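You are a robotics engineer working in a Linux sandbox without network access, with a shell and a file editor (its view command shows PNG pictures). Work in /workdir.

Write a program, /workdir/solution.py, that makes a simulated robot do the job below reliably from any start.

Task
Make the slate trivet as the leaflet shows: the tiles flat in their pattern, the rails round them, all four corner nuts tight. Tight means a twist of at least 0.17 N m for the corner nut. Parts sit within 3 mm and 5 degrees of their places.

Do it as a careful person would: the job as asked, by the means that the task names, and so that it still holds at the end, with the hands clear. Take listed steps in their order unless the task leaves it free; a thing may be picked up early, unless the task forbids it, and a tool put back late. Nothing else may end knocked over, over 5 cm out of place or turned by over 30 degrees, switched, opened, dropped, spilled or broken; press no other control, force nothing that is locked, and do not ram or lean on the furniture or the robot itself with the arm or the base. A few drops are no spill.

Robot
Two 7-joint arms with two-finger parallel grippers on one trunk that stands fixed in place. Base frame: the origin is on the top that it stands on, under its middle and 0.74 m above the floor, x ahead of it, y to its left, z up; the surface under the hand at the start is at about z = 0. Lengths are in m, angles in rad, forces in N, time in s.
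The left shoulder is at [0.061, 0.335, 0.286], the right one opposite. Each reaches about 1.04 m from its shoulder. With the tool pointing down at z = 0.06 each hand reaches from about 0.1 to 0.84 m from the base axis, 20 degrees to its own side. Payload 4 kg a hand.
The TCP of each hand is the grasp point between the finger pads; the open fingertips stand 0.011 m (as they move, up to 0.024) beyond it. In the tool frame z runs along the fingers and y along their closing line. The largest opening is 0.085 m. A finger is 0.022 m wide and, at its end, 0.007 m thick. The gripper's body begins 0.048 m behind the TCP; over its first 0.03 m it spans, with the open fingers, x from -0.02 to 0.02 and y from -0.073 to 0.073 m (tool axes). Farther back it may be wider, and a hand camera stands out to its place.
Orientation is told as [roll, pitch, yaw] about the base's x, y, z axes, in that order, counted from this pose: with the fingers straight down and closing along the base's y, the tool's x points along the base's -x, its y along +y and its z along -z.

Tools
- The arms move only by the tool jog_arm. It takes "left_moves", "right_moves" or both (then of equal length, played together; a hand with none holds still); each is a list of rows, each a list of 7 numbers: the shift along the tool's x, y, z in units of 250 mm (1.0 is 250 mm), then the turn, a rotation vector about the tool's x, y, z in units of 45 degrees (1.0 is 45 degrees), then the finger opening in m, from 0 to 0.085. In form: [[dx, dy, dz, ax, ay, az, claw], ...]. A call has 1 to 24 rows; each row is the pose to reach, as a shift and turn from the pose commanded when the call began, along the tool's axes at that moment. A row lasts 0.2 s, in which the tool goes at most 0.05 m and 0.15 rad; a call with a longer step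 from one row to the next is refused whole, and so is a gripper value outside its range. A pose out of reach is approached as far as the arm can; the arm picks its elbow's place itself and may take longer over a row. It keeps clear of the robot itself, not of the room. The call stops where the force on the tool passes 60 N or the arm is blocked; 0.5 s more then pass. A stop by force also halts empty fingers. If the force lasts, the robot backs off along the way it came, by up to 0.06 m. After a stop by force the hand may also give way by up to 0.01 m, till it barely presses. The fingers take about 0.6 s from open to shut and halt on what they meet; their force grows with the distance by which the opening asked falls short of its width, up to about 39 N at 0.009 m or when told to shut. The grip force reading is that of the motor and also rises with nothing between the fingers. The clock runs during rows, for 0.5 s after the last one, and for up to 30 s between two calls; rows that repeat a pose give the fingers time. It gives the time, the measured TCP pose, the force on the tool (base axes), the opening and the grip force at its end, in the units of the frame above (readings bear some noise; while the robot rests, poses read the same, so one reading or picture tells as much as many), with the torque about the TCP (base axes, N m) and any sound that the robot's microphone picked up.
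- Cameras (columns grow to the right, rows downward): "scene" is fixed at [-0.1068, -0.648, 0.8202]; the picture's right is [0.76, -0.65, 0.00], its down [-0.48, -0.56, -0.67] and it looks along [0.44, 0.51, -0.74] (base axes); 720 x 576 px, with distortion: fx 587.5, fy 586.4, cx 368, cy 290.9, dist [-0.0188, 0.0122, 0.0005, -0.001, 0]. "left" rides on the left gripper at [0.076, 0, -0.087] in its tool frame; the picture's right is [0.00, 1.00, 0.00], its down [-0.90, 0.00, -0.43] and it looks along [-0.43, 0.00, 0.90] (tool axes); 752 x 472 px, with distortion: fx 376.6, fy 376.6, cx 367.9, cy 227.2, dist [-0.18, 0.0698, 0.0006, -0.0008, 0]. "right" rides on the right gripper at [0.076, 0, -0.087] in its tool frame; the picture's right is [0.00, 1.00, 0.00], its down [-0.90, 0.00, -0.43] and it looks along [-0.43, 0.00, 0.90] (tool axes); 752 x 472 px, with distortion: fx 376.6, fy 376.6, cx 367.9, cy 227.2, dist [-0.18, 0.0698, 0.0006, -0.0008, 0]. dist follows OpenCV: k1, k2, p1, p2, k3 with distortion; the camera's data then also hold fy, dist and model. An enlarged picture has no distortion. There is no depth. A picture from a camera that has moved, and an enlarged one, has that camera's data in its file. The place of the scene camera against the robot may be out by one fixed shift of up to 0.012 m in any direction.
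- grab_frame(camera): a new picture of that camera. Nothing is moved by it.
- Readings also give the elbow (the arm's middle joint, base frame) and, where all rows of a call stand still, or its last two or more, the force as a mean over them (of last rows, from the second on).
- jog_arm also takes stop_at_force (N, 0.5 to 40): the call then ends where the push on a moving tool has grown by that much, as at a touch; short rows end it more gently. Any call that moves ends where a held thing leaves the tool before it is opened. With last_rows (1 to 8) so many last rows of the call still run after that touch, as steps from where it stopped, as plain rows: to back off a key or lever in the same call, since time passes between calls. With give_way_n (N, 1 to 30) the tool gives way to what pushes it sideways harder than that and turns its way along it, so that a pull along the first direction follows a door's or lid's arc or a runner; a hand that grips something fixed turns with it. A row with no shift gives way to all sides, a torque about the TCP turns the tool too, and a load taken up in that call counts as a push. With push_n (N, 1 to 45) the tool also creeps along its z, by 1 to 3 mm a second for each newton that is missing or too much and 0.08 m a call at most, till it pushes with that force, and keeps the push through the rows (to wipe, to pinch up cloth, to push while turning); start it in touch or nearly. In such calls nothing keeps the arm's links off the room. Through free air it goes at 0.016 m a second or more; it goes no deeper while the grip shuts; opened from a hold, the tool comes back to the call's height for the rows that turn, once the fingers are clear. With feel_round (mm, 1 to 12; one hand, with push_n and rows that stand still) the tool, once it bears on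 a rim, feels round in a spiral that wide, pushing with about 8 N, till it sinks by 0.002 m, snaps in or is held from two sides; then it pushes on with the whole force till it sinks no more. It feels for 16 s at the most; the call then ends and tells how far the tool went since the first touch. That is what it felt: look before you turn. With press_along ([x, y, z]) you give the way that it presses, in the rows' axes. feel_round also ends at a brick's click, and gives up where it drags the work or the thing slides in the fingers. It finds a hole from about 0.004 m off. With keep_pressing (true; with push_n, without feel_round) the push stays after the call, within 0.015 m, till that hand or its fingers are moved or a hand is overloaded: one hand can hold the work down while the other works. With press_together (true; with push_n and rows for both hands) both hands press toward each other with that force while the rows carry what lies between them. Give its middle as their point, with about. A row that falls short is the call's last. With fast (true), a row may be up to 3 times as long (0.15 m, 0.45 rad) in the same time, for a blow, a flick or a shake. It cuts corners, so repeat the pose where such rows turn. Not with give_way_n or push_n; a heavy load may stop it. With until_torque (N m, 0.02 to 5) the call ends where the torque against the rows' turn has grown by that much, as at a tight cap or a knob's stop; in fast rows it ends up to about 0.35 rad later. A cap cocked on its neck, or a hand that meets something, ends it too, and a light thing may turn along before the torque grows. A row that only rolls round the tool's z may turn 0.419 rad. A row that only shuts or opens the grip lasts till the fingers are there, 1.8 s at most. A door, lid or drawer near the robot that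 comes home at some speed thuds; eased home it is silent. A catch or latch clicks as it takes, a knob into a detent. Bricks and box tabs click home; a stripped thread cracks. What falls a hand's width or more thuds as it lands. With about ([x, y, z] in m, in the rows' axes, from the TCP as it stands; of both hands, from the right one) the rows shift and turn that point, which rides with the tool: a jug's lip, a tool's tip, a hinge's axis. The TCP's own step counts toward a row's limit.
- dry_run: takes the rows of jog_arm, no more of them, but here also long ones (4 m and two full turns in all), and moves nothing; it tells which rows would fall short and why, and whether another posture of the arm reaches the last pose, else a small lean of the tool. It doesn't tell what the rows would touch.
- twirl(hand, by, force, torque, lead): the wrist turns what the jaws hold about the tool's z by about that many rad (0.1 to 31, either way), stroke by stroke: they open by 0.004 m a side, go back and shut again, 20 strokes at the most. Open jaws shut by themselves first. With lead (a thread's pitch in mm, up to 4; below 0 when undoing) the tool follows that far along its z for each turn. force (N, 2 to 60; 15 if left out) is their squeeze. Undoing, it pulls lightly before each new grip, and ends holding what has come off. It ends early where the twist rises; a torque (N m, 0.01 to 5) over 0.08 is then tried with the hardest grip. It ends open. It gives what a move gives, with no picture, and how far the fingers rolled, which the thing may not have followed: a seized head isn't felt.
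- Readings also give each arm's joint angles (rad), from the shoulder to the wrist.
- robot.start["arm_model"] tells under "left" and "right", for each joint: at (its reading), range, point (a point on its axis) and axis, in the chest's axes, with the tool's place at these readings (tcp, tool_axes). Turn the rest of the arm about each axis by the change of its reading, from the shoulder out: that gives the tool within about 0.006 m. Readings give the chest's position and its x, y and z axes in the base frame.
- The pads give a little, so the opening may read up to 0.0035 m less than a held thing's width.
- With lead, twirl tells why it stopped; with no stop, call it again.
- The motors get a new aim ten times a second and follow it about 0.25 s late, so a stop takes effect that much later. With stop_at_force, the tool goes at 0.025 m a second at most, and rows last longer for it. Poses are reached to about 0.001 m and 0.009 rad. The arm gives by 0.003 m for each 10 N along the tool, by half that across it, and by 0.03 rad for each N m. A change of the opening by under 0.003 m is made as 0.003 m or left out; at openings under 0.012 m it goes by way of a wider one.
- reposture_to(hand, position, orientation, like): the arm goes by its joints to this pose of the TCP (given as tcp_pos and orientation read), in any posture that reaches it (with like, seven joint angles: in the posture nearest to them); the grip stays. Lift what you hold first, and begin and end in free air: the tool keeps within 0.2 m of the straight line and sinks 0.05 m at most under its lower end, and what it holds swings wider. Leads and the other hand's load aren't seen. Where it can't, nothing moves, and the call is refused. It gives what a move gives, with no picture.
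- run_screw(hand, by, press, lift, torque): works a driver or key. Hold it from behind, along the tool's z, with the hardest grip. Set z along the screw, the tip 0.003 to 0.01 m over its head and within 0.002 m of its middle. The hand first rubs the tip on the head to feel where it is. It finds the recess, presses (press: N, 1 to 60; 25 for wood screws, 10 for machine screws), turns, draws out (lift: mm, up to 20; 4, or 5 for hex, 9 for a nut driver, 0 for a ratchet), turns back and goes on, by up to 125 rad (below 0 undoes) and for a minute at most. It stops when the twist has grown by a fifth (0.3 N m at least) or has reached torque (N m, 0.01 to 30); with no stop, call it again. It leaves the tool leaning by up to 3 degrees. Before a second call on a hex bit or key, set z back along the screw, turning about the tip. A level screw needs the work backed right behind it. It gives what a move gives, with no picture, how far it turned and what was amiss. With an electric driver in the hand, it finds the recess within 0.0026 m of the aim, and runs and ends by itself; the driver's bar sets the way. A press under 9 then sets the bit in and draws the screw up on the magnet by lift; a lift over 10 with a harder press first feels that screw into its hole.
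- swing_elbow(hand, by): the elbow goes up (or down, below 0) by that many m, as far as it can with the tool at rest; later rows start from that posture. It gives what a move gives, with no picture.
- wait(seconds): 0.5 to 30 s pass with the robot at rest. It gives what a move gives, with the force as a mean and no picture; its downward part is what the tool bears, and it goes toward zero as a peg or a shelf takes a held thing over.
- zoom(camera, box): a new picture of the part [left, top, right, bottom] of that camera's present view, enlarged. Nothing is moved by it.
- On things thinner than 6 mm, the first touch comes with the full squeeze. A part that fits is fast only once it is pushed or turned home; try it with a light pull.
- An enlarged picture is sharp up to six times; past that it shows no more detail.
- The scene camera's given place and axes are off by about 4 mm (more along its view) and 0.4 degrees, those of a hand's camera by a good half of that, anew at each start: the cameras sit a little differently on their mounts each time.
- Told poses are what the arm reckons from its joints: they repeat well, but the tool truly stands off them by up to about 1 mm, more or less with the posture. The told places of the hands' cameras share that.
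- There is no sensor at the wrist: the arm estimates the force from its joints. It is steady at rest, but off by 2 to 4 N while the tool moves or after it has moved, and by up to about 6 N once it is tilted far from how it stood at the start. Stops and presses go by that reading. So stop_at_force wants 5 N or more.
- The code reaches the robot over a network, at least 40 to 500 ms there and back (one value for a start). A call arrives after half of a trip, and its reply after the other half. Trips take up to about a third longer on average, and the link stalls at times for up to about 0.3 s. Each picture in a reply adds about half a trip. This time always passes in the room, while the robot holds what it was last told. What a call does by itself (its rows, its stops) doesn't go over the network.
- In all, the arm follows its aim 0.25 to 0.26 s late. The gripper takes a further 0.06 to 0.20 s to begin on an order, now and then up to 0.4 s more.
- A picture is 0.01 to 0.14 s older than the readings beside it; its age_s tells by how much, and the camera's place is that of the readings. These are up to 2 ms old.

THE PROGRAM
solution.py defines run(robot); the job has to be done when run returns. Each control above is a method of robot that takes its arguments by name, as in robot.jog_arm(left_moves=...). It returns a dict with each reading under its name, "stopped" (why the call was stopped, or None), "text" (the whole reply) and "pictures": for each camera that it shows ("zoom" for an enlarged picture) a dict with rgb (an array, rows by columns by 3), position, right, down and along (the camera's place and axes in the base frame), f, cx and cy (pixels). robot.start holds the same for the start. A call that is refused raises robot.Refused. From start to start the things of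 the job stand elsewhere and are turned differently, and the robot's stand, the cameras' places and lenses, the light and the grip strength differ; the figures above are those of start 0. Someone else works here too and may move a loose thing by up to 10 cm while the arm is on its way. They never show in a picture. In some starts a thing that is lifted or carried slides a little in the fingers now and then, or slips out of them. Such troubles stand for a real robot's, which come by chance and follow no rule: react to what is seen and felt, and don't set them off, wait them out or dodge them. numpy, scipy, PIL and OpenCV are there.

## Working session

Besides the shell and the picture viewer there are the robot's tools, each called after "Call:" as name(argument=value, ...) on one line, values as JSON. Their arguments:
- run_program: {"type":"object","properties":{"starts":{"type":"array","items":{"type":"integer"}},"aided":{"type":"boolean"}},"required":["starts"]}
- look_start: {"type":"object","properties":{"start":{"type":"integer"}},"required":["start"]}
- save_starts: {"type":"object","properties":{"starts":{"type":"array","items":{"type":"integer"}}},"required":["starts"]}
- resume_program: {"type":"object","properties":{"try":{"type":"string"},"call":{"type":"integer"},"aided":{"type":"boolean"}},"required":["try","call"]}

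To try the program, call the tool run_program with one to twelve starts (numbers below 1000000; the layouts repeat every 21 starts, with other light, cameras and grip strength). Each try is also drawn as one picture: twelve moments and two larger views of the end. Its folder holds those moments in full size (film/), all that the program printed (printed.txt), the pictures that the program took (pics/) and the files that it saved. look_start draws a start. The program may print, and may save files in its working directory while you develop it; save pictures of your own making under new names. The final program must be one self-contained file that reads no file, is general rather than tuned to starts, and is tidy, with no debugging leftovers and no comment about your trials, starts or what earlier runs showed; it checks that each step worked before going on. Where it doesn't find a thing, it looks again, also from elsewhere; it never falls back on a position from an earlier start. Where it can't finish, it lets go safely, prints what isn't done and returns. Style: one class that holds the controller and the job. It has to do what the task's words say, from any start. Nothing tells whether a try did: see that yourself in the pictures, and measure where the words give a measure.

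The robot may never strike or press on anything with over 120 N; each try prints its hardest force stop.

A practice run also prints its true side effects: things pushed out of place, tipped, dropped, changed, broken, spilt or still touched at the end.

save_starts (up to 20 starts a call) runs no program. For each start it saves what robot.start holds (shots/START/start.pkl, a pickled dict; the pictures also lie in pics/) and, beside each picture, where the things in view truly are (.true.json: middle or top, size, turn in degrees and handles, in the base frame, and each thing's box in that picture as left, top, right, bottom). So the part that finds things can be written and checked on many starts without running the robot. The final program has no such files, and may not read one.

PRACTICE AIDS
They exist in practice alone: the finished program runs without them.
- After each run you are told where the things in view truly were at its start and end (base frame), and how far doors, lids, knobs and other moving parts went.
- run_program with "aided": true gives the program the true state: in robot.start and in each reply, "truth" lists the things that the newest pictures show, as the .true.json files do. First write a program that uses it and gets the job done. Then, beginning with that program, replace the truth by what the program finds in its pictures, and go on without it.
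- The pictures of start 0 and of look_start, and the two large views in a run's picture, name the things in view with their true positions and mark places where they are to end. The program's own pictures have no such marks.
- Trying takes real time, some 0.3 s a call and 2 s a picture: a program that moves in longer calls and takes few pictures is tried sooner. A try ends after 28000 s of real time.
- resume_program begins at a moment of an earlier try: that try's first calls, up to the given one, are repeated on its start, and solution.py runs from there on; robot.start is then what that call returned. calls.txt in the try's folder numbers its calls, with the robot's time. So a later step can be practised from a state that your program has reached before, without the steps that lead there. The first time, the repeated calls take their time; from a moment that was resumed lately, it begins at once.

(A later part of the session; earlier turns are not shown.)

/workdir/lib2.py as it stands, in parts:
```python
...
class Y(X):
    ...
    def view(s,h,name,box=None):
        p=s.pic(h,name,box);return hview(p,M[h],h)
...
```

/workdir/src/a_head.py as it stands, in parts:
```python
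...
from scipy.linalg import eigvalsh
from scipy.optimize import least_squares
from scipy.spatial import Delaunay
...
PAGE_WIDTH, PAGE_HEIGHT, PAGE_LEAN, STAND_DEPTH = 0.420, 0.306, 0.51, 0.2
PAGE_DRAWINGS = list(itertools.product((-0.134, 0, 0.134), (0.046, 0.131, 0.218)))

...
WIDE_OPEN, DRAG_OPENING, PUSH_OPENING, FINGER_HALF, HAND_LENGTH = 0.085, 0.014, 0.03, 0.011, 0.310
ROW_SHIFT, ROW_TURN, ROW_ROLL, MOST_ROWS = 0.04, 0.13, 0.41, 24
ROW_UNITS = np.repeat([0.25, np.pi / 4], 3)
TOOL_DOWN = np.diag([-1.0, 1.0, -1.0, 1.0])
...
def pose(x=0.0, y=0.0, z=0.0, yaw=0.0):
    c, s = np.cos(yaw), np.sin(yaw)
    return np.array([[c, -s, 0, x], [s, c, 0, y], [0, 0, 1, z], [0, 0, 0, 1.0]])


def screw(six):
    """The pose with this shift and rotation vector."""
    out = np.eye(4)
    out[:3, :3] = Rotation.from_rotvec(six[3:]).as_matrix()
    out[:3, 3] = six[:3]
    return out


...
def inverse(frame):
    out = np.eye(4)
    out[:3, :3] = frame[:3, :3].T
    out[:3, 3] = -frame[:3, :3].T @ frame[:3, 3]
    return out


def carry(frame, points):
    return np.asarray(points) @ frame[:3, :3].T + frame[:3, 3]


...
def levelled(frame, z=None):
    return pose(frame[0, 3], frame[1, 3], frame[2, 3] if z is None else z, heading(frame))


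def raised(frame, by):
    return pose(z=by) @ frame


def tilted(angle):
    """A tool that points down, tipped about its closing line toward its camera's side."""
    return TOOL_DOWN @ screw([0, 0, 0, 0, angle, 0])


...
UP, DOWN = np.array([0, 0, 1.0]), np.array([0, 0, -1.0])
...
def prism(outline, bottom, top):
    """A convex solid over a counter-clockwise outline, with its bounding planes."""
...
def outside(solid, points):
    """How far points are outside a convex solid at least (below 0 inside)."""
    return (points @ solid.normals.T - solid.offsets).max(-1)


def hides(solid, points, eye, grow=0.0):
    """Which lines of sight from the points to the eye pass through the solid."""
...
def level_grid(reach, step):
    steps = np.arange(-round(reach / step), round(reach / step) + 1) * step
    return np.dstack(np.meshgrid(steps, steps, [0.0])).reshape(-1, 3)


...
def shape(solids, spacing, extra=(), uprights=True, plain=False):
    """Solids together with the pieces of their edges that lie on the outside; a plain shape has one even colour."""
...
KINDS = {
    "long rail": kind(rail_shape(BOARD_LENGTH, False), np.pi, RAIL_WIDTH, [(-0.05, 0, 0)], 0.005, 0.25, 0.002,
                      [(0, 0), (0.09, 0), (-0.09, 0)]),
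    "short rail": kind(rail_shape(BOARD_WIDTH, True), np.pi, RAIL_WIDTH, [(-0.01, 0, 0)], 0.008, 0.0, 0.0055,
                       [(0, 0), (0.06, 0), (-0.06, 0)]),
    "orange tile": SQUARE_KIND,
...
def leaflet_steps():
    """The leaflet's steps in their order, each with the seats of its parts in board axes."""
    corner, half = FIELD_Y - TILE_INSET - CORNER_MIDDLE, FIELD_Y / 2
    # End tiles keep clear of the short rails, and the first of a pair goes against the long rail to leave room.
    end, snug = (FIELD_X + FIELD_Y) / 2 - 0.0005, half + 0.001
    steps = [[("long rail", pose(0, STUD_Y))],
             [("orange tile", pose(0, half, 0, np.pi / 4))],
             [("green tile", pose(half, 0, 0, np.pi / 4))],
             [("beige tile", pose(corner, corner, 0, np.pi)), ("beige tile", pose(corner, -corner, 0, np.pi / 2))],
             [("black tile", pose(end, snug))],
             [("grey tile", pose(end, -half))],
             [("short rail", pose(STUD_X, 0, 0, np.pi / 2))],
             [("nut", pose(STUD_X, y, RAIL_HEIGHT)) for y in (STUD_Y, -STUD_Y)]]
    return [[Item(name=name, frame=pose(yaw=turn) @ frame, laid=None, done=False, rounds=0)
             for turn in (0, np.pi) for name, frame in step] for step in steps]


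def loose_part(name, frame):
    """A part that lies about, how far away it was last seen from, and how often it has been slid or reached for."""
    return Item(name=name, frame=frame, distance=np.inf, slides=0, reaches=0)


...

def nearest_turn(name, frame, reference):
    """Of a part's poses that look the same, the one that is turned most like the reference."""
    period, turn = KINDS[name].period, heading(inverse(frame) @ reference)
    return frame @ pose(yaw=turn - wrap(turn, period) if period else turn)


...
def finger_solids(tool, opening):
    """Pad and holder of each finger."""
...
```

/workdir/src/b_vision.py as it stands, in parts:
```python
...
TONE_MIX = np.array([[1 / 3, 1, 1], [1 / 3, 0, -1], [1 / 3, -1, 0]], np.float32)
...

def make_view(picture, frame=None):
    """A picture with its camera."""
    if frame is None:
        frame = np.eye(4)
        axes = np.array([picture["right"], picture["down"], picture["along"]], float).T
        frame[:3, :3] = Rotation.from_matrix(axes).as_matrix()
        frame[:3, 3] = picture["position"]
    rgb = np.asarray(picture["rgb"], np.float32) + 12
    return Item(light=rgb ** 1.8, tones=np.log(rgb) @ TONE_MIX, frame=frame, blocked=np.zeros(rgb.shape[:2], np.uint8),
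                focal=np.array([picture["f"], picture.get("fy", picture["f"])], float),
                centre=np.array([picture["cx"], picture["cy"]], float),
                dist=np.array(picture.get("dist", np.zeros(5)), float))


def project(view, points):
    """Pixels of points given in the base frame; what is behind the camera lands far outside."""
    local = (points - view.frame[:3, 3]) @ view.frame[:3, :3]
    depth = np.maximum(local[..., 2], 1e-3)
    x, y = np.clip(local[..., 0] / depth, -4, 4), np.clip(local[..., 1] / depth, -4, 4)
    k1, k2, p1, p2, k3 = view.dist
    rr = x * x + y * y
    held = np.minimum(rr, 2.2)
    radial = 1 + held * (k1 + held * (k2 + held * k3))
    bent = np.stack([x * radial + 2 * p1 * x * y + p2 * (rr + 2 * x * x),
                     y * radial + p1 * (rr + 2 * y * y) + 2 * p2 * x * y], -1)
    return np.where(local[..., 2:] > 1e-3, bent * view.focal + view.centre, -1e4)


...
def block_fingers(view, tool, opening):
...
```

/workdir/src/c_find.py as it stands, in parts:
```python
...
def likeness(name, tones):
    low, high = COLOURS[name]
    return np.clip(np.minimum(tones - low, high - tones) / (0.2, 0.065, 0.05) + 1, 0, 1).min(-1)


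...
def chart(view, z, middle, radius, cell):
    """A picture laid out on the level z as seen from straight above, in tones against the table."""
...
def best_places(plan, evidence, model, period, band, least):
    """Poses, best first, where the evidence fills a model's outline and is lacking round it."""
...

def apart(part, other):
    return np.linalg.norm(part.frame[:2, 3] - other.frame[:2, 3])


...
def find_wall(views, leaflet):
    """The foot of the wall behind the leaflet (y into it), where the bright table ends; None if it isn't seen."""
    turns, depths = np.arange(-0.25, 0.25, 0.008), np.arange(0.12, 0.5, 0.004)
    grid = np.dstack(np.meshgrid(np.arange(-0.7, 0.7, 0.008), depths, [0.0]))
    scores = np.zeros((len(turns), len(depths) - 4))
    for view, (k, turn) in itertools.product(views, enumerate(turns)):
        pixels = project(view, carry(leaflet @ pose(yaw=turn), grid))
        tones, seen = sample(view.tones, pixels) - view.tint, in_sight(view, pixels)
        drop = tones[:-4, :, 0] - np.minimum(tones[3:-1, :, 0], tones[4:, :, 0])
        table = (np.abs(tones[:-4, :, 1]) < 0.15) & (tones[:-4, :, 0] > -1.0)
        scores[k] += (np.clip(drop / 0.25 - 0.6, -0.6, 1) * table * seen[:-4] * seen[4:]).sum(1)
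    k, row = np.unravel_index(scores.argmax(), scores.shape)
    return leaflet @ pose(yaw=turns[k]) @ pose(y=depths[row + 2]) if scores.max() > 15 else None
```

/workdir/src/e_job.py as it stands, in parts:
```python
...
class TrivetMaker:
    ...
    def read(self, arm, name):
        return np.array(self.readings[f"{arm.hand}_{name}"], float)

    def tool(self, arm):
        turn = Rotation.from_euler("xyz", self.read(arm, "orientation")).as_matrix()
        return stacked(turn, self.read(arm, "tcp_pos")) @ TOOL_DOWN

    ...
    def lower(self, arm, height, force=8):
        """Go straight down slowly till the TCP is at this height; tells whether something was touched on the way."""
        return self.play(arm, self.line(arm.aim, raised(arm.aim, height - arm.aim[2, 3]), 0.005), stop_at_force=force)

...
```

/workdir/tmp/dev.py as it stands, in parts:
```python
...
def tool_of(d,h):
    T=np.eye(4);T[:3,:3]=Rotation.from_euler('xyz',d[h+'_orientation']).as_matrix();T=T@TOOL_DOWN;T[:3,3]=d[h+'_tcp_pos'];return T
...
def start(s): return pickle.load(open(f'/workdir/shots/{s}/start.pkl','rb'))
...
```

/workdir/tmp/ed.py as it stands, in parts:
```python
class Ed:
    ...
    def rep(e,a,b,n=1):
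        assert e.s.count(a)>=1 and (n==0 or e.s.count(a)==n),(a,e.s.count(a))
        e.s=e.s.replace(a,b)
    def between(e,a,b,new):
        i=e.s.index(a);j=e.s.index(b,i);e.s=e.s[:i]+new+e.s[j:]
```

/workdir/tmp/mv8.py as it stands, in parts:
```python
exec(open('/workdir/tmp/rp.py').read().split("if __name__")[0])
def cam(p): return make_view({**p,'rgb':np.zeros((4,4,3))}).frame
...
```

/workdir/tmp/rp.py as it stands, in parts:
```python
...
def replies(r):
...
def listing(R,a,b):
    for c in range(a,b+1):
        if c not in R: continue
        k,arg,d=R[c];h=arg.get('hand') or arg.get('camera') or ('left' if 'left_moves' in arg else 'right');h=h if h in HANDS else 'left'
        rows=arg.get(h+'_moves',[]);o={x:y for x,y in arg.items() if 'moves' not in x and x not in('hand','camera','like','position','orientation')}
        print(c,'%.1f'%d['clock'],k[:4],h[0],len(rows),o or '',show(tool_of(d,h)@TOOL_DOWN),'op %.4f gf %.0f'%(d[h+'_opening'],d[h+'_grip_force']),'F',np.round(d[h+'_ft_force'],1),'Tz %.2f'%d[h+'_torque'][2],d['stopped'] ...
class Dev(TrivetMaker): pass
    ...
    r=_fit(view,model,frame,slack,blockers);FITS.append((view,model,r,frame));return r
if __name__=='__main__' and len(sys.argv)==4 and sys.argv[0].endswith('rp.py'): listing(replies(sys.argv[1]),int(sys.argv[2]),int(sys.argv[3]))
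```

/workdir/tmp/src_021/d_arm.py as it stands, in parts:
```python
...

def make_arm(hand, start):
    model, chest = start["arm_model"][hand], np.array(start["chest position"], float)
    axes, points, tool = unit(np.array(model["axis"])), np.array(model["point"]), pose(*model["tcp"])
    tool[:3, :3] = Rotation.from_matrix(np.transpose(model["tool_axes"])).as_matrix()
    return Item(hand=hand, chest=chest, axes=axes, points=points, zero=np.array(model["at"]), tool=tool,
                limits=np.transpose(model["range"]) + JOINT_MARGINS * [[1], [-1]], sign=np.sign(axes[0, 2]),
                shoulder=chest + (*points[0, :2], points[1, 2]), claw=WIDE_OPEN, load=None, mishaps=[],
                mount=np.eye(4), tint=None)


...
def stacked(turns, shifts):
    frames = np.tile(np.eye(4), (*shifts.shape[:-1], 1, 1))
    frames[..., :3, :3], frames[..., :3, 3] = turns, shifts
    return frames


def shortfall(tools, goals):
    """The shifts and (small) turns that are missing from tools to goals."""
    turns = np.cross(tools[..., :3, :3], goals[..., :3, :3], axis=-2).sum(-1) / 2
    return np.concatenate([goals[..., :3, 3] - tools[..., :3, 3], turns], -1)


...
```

```bash
cd /workdir && cat > tmp/t1.py <<'E'
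exec(open('/workdir/tmp/rp.py').read().split("if __name__")[0])
A=[]
for r in sys.argv[1:]:
    R=replies(r)
    for c,(k,a,d) in R.items():
        if a.get('stop_at_force')==6:
            h='left' if 'left_moves' in a else 'right'
            if abs(d[h+'_opening']-.014)<.002 and d['stopped']:
                T=tool_of(d,h);z=min(s.corners[:,2].min() for s in finger_solids(T,.014))
                if z>.025: A.append((1000*(z-.032),d[h+'_ft_force'][2]-R[c-1][2][h+'_ft_force'][2],np.degrees(np.arccos(-T[2,2]))));last=d['stopped']
A=np.array(A);print(len(A),last);print(np.percentile(A,[0,5,25,50,75,95,100],axis=0))
print(np.percentile(A[:,0]+A[:,1]/3,[0,5,25,50,75,95,100]), np.polyfit(A[:,1],A[:,0],1))
E
python tmp/t1.py 21_0 21_2 21_4 21_5 21_7 21_8 21_9 21_11 21_13 21_15 21_18 21_20; python tmp/rp.py 21_15 378 414
```

```text
160 stopped in row 3 (right hand): the force on the tool changed by as much as was asked; the commanded pose now lies on the row's line, as far along as the tool got
[[-0.8778 -2.1        nan]
 [-0.6478 -0.8        nan]
 [-0.377   0.075      nan]
 [-0.182   0.7        nan]
 [-0.05    1.4        nan]
 [ 0.1859  2.305      nan]
 [ 0.3138  6.7        nan]]
[-1.4281 -0.5648 -0.2541  0.0515  0.321   0.6474  1.5925] [-0.014  -0.2048]
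378 683.7 grab r 0  [568.8 -76.9 94.1 | 0.11 -0.11 -89.90] op 0.0260 gf 25 F [ 0.7 -1.3  0.8] Tz 0.12  ['425_right.png']
379 686.0 jog_ r 1  [568.5 -77.3 85.3 | 0.11 -0.11 -89.90] op 0.0260 gf 25 F [-1.  -0.9 -0.3] Tz 0.13  
380 687.2 jog_ r 2  [568.7 -77.5 85.6 | 0.23 0.00 -89.90] op 0.0260 gf 24 F [-1.8 -1.6  0.9] Tz 0.18  
381 688.4 jog_ r 2  [568.9 -77.5 86.6 | 0.11 -0.11 -90.13] op 0.0260 gf 24 F [-0.2 -0.4  1.5] Tz 0.17  
382 689.6 jog_ r 2  [568.4 -77.5 86.2 | 0.00 -0.11 -90.41] op 0.0260 gf 25 F [-0.1  0.   1.1] Tz 0.23  
383 690.8 jog_ r 2  [568.4 -77.9 86.2 | 0.00 0.00 -89.90] op 0.0260 gf 25 F [-1.2  0.   0.1] Tz 0.28  
384 692.0 jog_ r 2  [568.2 -77.3 85.9 | 0.23 -0.40 -90.01] op 0.0260 gf 25 F [-1.2 -0.7  0.8] Tz 0.15  
385 694.0 jog_ r 6 {'stop_at_force': 8} [568.9 -77.3 58.9 | 0.17 0.11 -90.01] op 0.0260 gf 24 F [1.  0.3 2.4] Tz -0.04  
386 695.2 jog_ r 1  [567.8 -77.7 58.0 | -0.17 -0.23 -90.07] op 0.0328 gf 0 F [0.3 0.7 0.1] Tz 0.18  
387 696.4 jog_ r 2  [568.1 -77.6 127.6 | -0.17 -0.23 -90.07] op 0.0332 gf 0 F [-2.  -0.5 -0.2] Tz 0.16  
388 696.4 grab r 0  [568.1 -77.6 127.6 | -0.17 -0.23 -90.07] op 0.0332 gf 0 F [-2.  -0.5 -0.2] Tz 0.16  ['436_right.png']
389 698.8 jog_ r 4  [443.0 -108.3 140.1 | 0.17 0.00 -90.13] op 0.0852 gf 0 F [ 0.6 -1.5  0.6] Tz 0.16  
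390 698.8 grab r 0  [443.0 -108.3 140.1 | 0.17 0.00 -90.13] op 0.0852 gf 0 F [ 0.6 -1.5  0.6] Tz 0.16  ['438_right.png']
391 701.0 jog_ r 3  [524.5 -86.8 95.1 | -0.11 0.11 -105.02] op 0.0140 gf 0 F [-1.1 -0.8  1.4] Tz 0.09  
392 701.0 grab r 0  [524.5 -86.8 95.1 | -0.11 0.11 -105.02] op 0.0140 gf 0 F [-1.1 -0.8  1.4] Tz 0.09  ['440_right.png']
393 702.8 jog_ r 2  [533.2 -53.5 63.6 | 0.00 -0.11 -104.91] op 0.0140 gf 0 F [-0.1 -1.3  1.6] Tz 0.15  
394 704.5 jog_ r 3 {'stop_at_force': 6} [533.7 -53.7 56.2 | 0.00 0.00 -104.91] op 0.0140 gf 0 F [-1.  -1.6  1.2] Tz 0.23 stopped in row 3 (right hand): the force on the tool changed by as much as was asked; the commanded pose now lies on the row's line, as far along as the tool got 
395 705.7 jog_ r 2  [534.2 -52.7 56.2 | 0.00 -0.11 -104.91] op 0.0144 gf 0 F [-1.9 -2.7  4.3] Tz 0.17  
396 706.7 jog_ r 1  [534.3 -52.1 56.2 | 0.00 -0.11 -104.91] op 0.0140 gf 0 F [-1.9 -3.5  4.2] Tz 0.18  
397 707.7 jog_ r 1  [534.7 -50.9 56.0 | 0.00 -0.11 -104.91] op 0.0140 gf 0 F [-1.7 -3.4  4.3] Tz 0.15  
398 708.9 jog_ r 2  [524.9 -84.1 94.6 | 0.11 0.17 -104.91] op 0.0140 gf 0 F [ 0.   0.1 -0.4] Tz 0.19  
399 708.9 grab r 0  [524.9 -84.1 94.6 | 0.11 0.17 -104.91] op 0.0140 gf 0 F [ 0.   0.1 -0.4] Tz 0.19  ['447_right.png']
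400 710.9 jog_ r 3  [443.0 -108.1 140.3 | 0.40 0.00 -90.30] op 0.0852 gf 0 F [ 0.1 -0.6  1.4] Tz -0.03  
401 710.9 grab r 0  [443.0 -108.1 140.3 | 0.40 0.00 -90.30] op 0.0852 gf 0 F [ 0.1 -0.6  1.4] Tz -0.03  ['449_right.png']
402 713.8 jog_ r 6  [266.7 -42.3 101.2 | 0.11 -0.06 -86.52] op 0.0560 gf 0 F [-1.5 -0.8  1.1] Tz 0.09  
403 713.8 grab r 0  [266.7 -42.3 101.2 | 0.11 -0.06 -86.52] op 0.0560 gf 0 F [-1.5 -0.8  1.1] Tz 0.09  ['451_right.png']
404 715.6 jog_ r 2  [266.0 -41.5 53.9 | -0.11 -0.11 -86.00] op 0.0420 gf 0 F [ 0.  -2.2  0.4] Tz 0.15  
405 717.5 jog_ r 5 {'stop_at_force': 8} [266.3 -41.6 31.6 | -0.11 -0.23 -86.00] op 0.0420 gf 0 F [-1.4 -0.9  0.1] Tz 0.13  
406 718.9 jog_ r 1  [266.3 -41.6 31.7 | 0.00 -0.23 -86.00] op 0.0260 gf 25 F [-1.3 -1.2  0.1] Tz 0.12  
407 720.5 jog_ r 4  [318.9 -76.3 94.8 | 0.00 0.00 -89.90] op 0.0260 gf 25 F [-1.3 -0.9  1.4] Tz 0.21  
408 720.5 grab r 0  [318.9 -76.3 94.8 | 0.00 0.00 -89.90] op 0.0260 gf 25 F [-1.3 -0.9  1.4] Tz 0.21  ['456_right.png']
409 722.1 jog_ r 1  [319.6 -74.7 87.7 | 0.00 -2.98 -90.41] op 0.0260 gf 25 F [-0.3 -1.   0.9] Tz 0.05  
410 724.1 jog_ r 6 {'stop_at_force': 8} [319.3 -74.6 59.4 | 0.11 -3.09 -90.36] op 0.0260 gf 24 F [-0.4 -0.4  2.2] Tz 0.15  
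411 725.3 jog_ r 1  [319.3 -74.6 59.7 | 0.11 -3.09 -90.36] op 0.0332 gf 0 F [-0.4 -0.4  2.6] Tz 0.14  
412 726.5 jog_ r 2  [319.7 -74.7 129.9 | 0.23 -3.04 -90.41] op 0.0332 gf 0 F [0.6 0.  1.1] Tz -0.05  
413 726.5 grab r 0  [319.7 -74.7 129.9 | 0.23 -3.04 -90.41] op 0.0332 gf 0 F [0.6 0.  1.1] Tz -0.05  ['462_right.png']
414 729.3 jog_ r 7  [147.2 73.6 96.2 | 0.00 0.00 -107.83] op 0.0540 gf 0 F [-0.2 -0.5  1.3] Tz 0.16  /workdir/tmp/t1.py:10: RuntimeWarning: invalid value encountered in arccos
  if z>.025: A.append((1000*(z-.032),d[h+'_ft_force'][2]-R[c-1][2][h+'_ft_force'][2],np.degrees(np.arccos(-T[2,2]))));last=d['stopped']
```

```bash
cd /workdir && cp -r src tmp/src_pre && cat > tmp/p1.py <<'E'
exec(open('tmp/ed.py').read())
with Ed('src/a_head.py') as e:
    e.rep("ROW_SHIFT, ROW_TURN, ROW_ROLL, MOST_ROWS = 0.04, 0.13, 0.41, 24","ROW_SHIFT, ROW_TURN, MOST_ROWS = 0.04, 0.13, 24")
    e.rep("PAGE_DRAWINGS = list(","SHELF_DEPTH, SHELF_HEIGHT = 0.185, 0.63\nPAGE_DRAWINGS = list(")
    e.rep("[(-0.05, 0, 0)], 0.005","[(-0.06, 0, 0)], 0.005")
    e.rep("laid=None, done=False, rounds=0)","laid=None, done=False, rounds=0, failures=0)")
    e.rep('''    """The leaflet's steps in their order, each with the seats of its parts in board axes."""
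''','''    """The leaflet's steps in their order, each with the seats of its parts in board axes.

    A seat keeps where its part was laid, how often that was seen to since, and how often laying it has failed.
    """
''')
    e.rep("distance=np.inf, slides=0, reaches=0)","distance=np.inf, slides=0, reaches=0, pressed=False)")
    e.rep('''def tilted(angle):''','''def askew(frame):
    return frame[2, 2] < np.cos(0.06)


def tilted(angle):''')
    e.rep('''def nearest_turn(''','''def resting(name, frame, solids, margin):
    """How a part at this place comes to rest on the table and on solids; its underside counts wider by the margin."""
    underside = KINDS[name].shape.solids[0]
    points = level_grid(np.abs(underside.outline).max() + 0.004, 0.002)
    points = points[outside(prism(underside.outline, -1, 1), points) < margin]
    feet, heights = carry(levelled(frame, 0), points), np.zeros(len(points))
    for solid in solids:
        upward = solid.normals[:, 2] > 0.1
        tops = ((solid.offsets[upward] - feet @ solid.normals[upward].T) / solid.normals[upward, 2]).min(1)
        heights = np.maximum(heights, tops * (outside(solid, feet + np.outer(tops, UP)) < 1e-6))
    along, across, z = linprog(UP, -points - UP, -heights, bounds=(None, None)).x
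    return levelled(frame, z) @ screw([0, 0, 0, np.arctan(across), -np.arctan(along), 0])


def nearest_turn(''')
    e.rep("import least_squares","import least_squares, linprog")
with Ed('src/b_vision.py') as e:
    e.between("def make_view(picture, frame=None):","def project(",'''def make_camera(picture):
    """The camera of a picture, with a mask for what is hidden from it."""
    frame = pose(*picture["position"])
    frame[:3, :3] = Rotation.from_matrix(np.transpose([picture["right"], picture["down"], picture["along"]])).as_matrix()
    return Item(frame=frame, blocked=np.zeros(np.shape(picture["rgb"])[:2], np.uint8),
                focal=np.array([picture["f"], picture.get("fy", picture["f"])], float),
                centre=np.array([picture["cx"], picture["cy"]], float),
                dist=np.array(picture.get("dist", np.zeros(5)), float))


def make_view(picture):
    """A picture with its camera."""
    rgb = np.asarray(picture["rgb"], np.float32) + 12
    return Item(**vars(make_camera(picture)), light=rgb ** 1.8, tones=np.log(rgb) @ TONE_MIX)


''')
with Ed('src/c_find.py') as e:
    e.rep("np.arange(0.12, 0.5, 0.004)","np.arange(0.16, 0.34, 0.004)")
    e.rep('''def apart(part, other):''','''def stray_places(view, name, level, middle, radius, things):
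    """Where on a level the colour of a part shows, though other things (name and solid) should show there."""
    sort, eye = KINDS[name], view.frame[:3, 3]
    plan = chart(view, level + 0.8 * sort.shape.top, middle, radius, 0.002)
    ground = eye + (plan.points - eye) * eye[2] / (eye[2] - plan.points[0, 0, 2])
    expected = likeness("table", plan.tones)
    for other, solid in things:
        covered = hides(solid, ground.reshape(-1, 3), eye).reshape(expected.shape)
        expected[covered] = likeness(other, plan.tones[covered])
    evidence = likeness(name, plan.tones) * (1 - 0.6 * expected) * plan.seen
    return [raised(place, level) for place in best_places(plan, evidence, sort.shape, sort.period, 0.009, 0.25)[:4]]


def apart(part, other):''')
with Ed('src/d_arm.py') as e:
    e.rep('''def make_arm(hand, start):
''','''def tool_pose(readings, hand):
    turn = Rotation.from_euler("xyz", readings[f"{hand}_orientation"]).as_matrix()
    return stacked(turn, np.array(readings[f"{hand}_tcp_pos"], float)) @ TOOL_DOWN


def told_pose(tool):
    """Position and orientation of a tool in the robot's terms."""
    return tool[:3, 3].tolist(), Rotation.from_matrix((tool @ TOOL_DOWN)[:3, :3]).as_euler("xyz").tolist()


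def make_arm(hand, start):
    """An arm's joints, its state, and its camera in tool axes."""
''')
    e.rep('''    return Item(hand=hand, chest''','''    camera, aim = make_camera(start["pictures"][hand]), tool_pose(start, hand)
    camera.frame = inverse(aim) @ camera.frame
    block_fingers(camera, np.eye(4), WIDE_OPEN)
    return Item(hand=hand, chest''')
    e.rep('''claw=WIDE_OPEN, load=None, mishaps=[],
                mount=np.eye(4), tint=None)
''','''aim=aim, claw=WIDE_OPEN, load=None, mishaps=[],
                camera=camera, mount=np.eye(4), tint=None, pairs=[], offsets=np.zeros((6, 2)))


def compare_camera(arm, tool, told):
    """Fit how the told poses of a hand's camera and tool differ: by an offset in camera axes and one in base axes."""
    arm.pairs.append(np.c_[told[:3, :3], np.diag([1, 1, 0]), shortfall(tool @ arm.camera.frame, told).reshape(2, 3).T])
    rates, differences = np.hsplit(np.vstack(arm.pairs), [6])
    arm.offsets = np.linalg.solve(rates.T @ rates + 0.03 * np.eye(6), rates.T @ differences)


def camera_and_tool(arm, told):
    """Where a hand's camera and tool are by the camera's told pose, which is steadier than the readings."""
    shift, turn = arm.offsets[3:].T
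    frame = stacked(Rotation.from_rotvec(-turn).as_matrix() @ told[:3, :3], told[:3, 3] - shift)
    return frame @ arm.mount, frame @ inverse(arm.camera.frame @ screw(arm.offsets[:3].T.ravel()))
''')
E
python tmp/p1.py; cat tmp/ed.py; grep -n "make_view\|\.blank" tmp/mock.py tmp/dev.py; wc -l tmp/mock.py; cat tmp/mock.py
```

```text
class Ed:
    def __init__(e,f): e.f='/workdir/'+f;e.s=open(e.f).read()
    def __enter__(e): return e
    def __exit__(e,t,*a):
        if t is None: open(e.f,'w').write(e.s)
    def rep(e,a,b,n=1):
        assert e.s.count(a)>=1 and (n==0 or e.s.count(a)==n),(a,e.s.count(a))
        e.s=e.s.replace(a,b)
    def between(e,a,b,new):
        i=e.s.index(a);j=e.s.index(b,i);e.s=e.s[:i]+new+e.s[j:]
tmp/mock.py:90:            arm.blank=Item(**{**vars(view),"frame":inverse(self.tool(arm))@view.frame,"blocked":0*view.blocked});block_fingers(arm.blank,np.eye(4),WIDE_OPEN)
tmp/mock.py:94:        v=Item(**{**vars(arm.blank),'frame':self.tool(arm)@arm.blank.frame,'blocked':0*arm.blank.blocked,'trust':1});v.told=v.frame
tmp/dev.py:6:_mv=make_view
tmp/dev.py:7:def make_view(p,frame=None):
tmp/dev.py:14:    h=h or p.get('hand','left');T=tool_of(p['state'],h);v=make_view(p,T@mount);block_fingers(v,T,p['state'][h+'_opening']);v.tool=T;return v
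132 tmp/mock.py
import sys
exec(open('/workdir/tmp/dev.py').read())
exec(compile(open('/workdir/src/e_job.py').read(),'e_job.py','exec'))
ROOM=pickle.load(open('/workdir/tmp/room.pkl','rb'))
class Fake:
    class Refused(Exception): pass
    def __init__(s,n):
        s.n=n;s.start=start(n);s.arms={h:make_arm(h,s.start) for h in HANDS};s.q={h:np.array(s.start[h+'_joint angles']) for h in HANDS}
        s.open={h:.085 for h in HANDS};s.held={h:None for h in HANDS};s.clock=0;s.board,s.leaflet,s.wall=ROOM[n];s.calls=0;s.pics=0;s.repost=0
        s.parts=[Item(name=tkind(t),frame=tpose(t)) for t in truth(n) if 'board' not in t['name']]
        rng=np.random.default_rng(n);hull=Delaunay([p.frame[:2,3] for p in s.parts]);s.job=None;s.minroom=(1,None);s.drags=0
        stand=stand_balls([a.shoulder for a in s.arms.values()])
        for name in KINDS:
            need=sum(x.name==name for st in leaflet_steps() for x in st)-sum(p.name==name for p in s.parts)
            while need>0:
                f=pose(*rng.uniform((0,-.8),(.9,.8)),0,rng.uniform(0,6))
                if hull.find_simplex(f[:2,3])<0: continue
                o=[body(p.name,p.frame) for p in s.parts]+[placed(prism(BOARD.outline,-1,1),s.board),placed(LEAFLET,s.leaflet),placed(WALL,s.wall)]
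                if gaps([body(name,f)],o)[0]>.02 and ball_gaps(np.r_[f[:3,3],.04][None],stand).min()>0: s.parts.append(Item(name=name,frame=f));need-=1
    def T(s,h): return kinematics(s.arms[h],s.q[h])[2]
    def reply(s,stopped=None):
        s.calls+=1;d={'clock':s.clock,'stopped':stopped,'pictures':{}}
        for h in HANDS:
            T=s.T(h);d[h+'_tcp_pos']=T[:3,3];d[h+'_orientation']=Rotation.from_matrix((T@TOOL_DOWN)[:3,:3]).as_euler('xyz');d[h+'_joint angles']=s.q[h];d[h+'_opening']=s.open[h];d[h+'_grip_force']=22 if s.held[h] else 0
        return d
    def watch(s,h):
        j=s.job
        if j is None or j.leaflet is None: return
        a=j.arms[HANDS.index(h)];b=j.other(a)
        r=j.clearance(arm_balls(a,s.q[h],j.cover(a)),arm_balls(b,s.q[b.hand],j.cover(b)))
        if r<s.minroom[0]: s.minroom=(round(float(r),3),round(s.clock),round(float(j.clearance(arm_balls(a,s.q[h],j.cover(a)))),3))
    def jog_arm(s,left_moves=None,right_moves=None,stop_at_force=None,**k):
        h='left' if left_moves else 'right';rows=np.array(left_moves or right_moves);a=s.arms[h];T0=s.T(h);prev=np.eye(4);stopped=None
        if len(rows)>24: raise s.Refused('too many rows')
        for r in rows:
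            F=screw(r[:6]*ROW_UNITS);d=unscrew(inverse(prev)@F);prev=F
            roll=np.abs(d[:5]).max()<1e-5
            if np.linalg.norm(d[:3])>.05 or np.linalg.norm(d[3:])>(.419 if roll else .15) or not 0<=r[6]<=.085: raise s.Refused(f'step {d} {r[6]}')
        for r in rows:
            before=s.T(h);G=T0@screw(r[:6]*ROW_UNITS)
            dt=.2 if not stop_at_force else max(.2,np.linalg.norm(G[:3,3]-before[:3,3])/.025)
            touch=None
            if not s.held[h] and abs(s.open[h]-DRAG_OPENING)<1e-3:
                low=np.vstack([f.corners for f in finger_solids(G,s.open[h])]);low=low[low[:,2]<low[:,2].min()+1e-4].mean(0)
                for p in s.parts:
                    if outside(body(p.name,p.frame),low)<1e-4: touch=p
                if touch and stop_at_force: G=raised(G,touch.frame[2,3]+KINDS[touch.name].shape.top-low[2]);stopped='touch'
            q=follow(a,s.q[h],[G,G])[-1];lim=a.limits-JOINT_MARGINS*[[1],[-1]]
            if (q<lim[0]).any() or (q>lim[1]).any(): print('  LIMIT',h,q)
            s.q[h]=np.clip(q,*lim);s.clock+=dt;T=s.T(h);s.watch(h)
            if touch and not stop_at_force: touch.frame=pose(*(T[:2,3]-before[:2,3]))@touch.frame
            if not s.held[h] and abs(s.open[h]-PUSH_OPENING)<1e-4 and T[2,3]<.052:
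                for p in s.parts:
                    if KINDS[p.name] is END_KIND and gaps(finger_solids(T,s.open[h]),[body(p.name,p.frame)])[0]<0:
                        L=inverse(s.board)@p.frame;t=carry(inverse(s.board),T[:3,3]);L[0,3]=t[0]-np.sign(t[0])*(FINGER_HALF+END_HALF_X);L[1,3]=np.clip(t[1],-.0357,.0357);p.frame=s.board@L
            if s.held[h]:
                p,g=s.held[h];p.frame=T@g
                if r[6]>KINDS[p.name].width:
                    s.held[h]=None;on=outside(prism(BOARD.outline,-1,1),carry(inverse(s.board),p.frame[:3,3]))<0
                    z=(s.board[2,3]+(RAIL_HEIGHT if p.name=='nut' else 0)) if on else 0
                    if p.name=='nut' and on: z=max(z,p.z-(getattr(p,'turned',0))/TURN*.001) if hasattr(p,'z') else z+.006;p.z=z;p.turned=0
                    p.frame=levelled(p.frame,z);s.clock+=.3
                elif p.name=='nut' and hasattr(p,'z'): p.turned+=unscrew(inverse(before)@T)[5]
            elif r[6]==0:
                for p in s.parts:
                    if outside(prism(KINDS[p.name].shape.outline,-.01,.035),carry(inverse(p.frame),carry(T,(0,0,.02))))<0: s.held[h]=(p,inverse(T)@p.frame)
                s.clock+=.5
            s.open[h]=KINDS[s.held[h][0].name].width if s.held[h] else r[6]
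            if stopped: s.drags+=1;break
        s.clock+=.5+.35
        return s.reply(stopped)
    def reposture_to(s,hand,position,orientation,like):
        q0=s.q[hand];s.repost+=1
        for q in np.linspace(q0,like,15): s.q[hand]=q;s.watch(hand)
        s.clock+=np.abs(q0-like).max()/.33+1;return s.reply()
    def twirl(s,hand,by,**k):
        T=s.T(hand);p=min((p for p in s.parts if p.name=='nut'),key=lambda p:apart(p,Item(frame=T)));left=(p.z-s.board[2,3]-RAIL_HEIGHT)/.001*TURN;turn=min(by,left)
        p.z-=turn/TURN*.001;p.frame=levelled(p.frame,p.z)
        for x in np.linspace(0,turn,12): s.q[hand]=follow(s.arms[hand],s.q[hand],[T@pose(yaw=x)])[-1];s.watch(hand)
        s.clock+=7+turn;s.open[hand]=.0355;return s.reply('the twist rose to the torque asked for' if left<by else None)
    def wait(s,seconds): s.clock+=seconds;return s.reply()
class Mock(TrivetMaker):
    verbose=False
    def say(self,t):
        if self.verbose or not(' laid' in str(t) or 'nut tight' in str(t)): super().say(t)
    def find_room(self):
        r=self.robot;r.job=self;self.board,self.leaflet,self.wall=r.board,r.leaflet,r.wall
        for arm in self.arms:
            view=self.view_of(r.start['pictures'][arm.hand],arm)
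            arm.blank=Item(**{**vars(view),"frame":inverse(self.tool(arm))@view.frame,"blocked":0*view.blocked});block_fingers(arm.blank,np.eye(4),WIDE_OPEN)
        self.table_points+=list(carry(self.board,BOARD.body.corners)[:,:2])
    def look(self,arm):
        self.robot.clock+=.5;self.robot.pics+=1
        v=Item(**{**vars(arm.blank),'frame':self.tool(arm)@arm.blank.frame,'blocked':0*arm.blank.blocked,'trust':1});v.told=v.frame
        block_balls(v,self.balls(self.other(arm)));block_fingers(v,self.tool(arm),self.read(arm,'opening'));return v
    def locate_board(self,*a,**k): self.board_in_doubt=False
    def check_load(self,*a): pass
    def spot(self,view,part,guesses=()):
        p=min((p for p in self.robot.parts if p.name==part.name),key=lambda p:apart(p,part))
        w=visible_edges(view,KINDS[p.name].shape,p.frame,self.clutter(part))[2]
        if w<.3: print('  poor view',part.name,w)
        part.frame=nearest_turn(p.name,p.frame,part.frame);part.distance=.15;return apart(p,part)<.005
    def nut_height(self,arm,seat):
        p=min((p for p in self.robot.parts if p.name=='nut'),key=lambda p:apart(p,Item(frame=self.board@seat.frame)))
        return p.frame[:3,3],p.frame[2,3]-self.board[2,3]-RAIL_HEIGHT
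    def deliver(self,arm,seats):
        if arm.load.relay: self.say(f'relay {arm.load.name}')
        return super().deliver(arm,seats)
    def pick(self,plan):
        if plan.cost>30: self.say(f'costly pick {plan.part.name} {plan.part.frame[:2,3]} {plan.cost:.0f} {plan.arm.hand} {stations_of(plan.arm,plan.part.frame@plan.grip).round(2)} relay {plan.relay}')
        return super().pick(plan)
    def better_place(self,part,seats):
        s=super().better_place(part,seats);self.say(f'pre-drag {part.name} {part.frame[:2,3]} by {s}');return s
def mock(n,verbose=False):
    global hue_fit,find_parts,fit,misses,fit_together
    r=Fake(n)
    def find_parts(view,names,middle,radius,**k):
        out=[]
        for p in r.parts:
            if p.name in names and p.frame[2,3]<.003 and np.abs(p.frame[:2,3]-middle).max()<radius and not any(h and h[0] is p for h in r.held.values()):
                if visible_edges(view,KINDS[p.name].shape,p.frame,[])[2]>.85 and unit(view.frame[:3,3]-p.frame[:3,3])[2]>.5: out.append(loose_part(p.name,p.frame.copy()))
        return out
    def fit(view,model,frame,*a): return Item(share=1,frame=frame,good=np.zeros(1,bool),edges=np.zeros((1,14)))
    def hue_fit(*a): return 1
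    def misses(*a): return np.zeros(3)
    def fit_together(v,m,g,*a): return g,0
    j=Mock(r);j.verbose=verbose;t=time.process_time();j.work()
    print(f'== start {n}: clock {r.clock:.0f} cpu {time.process_time()-t:.0f} calls {r.calls} pics {r.pics} repost {r.repost} drags {r.drags} minroom {r.minroom}',flush=True)
    return j
if __name__=='__main__':
    v='-v' in sys.argv
    for n in [int(a) for a in sys.argv[1:] if a!='-v']: mock(n,v)
```

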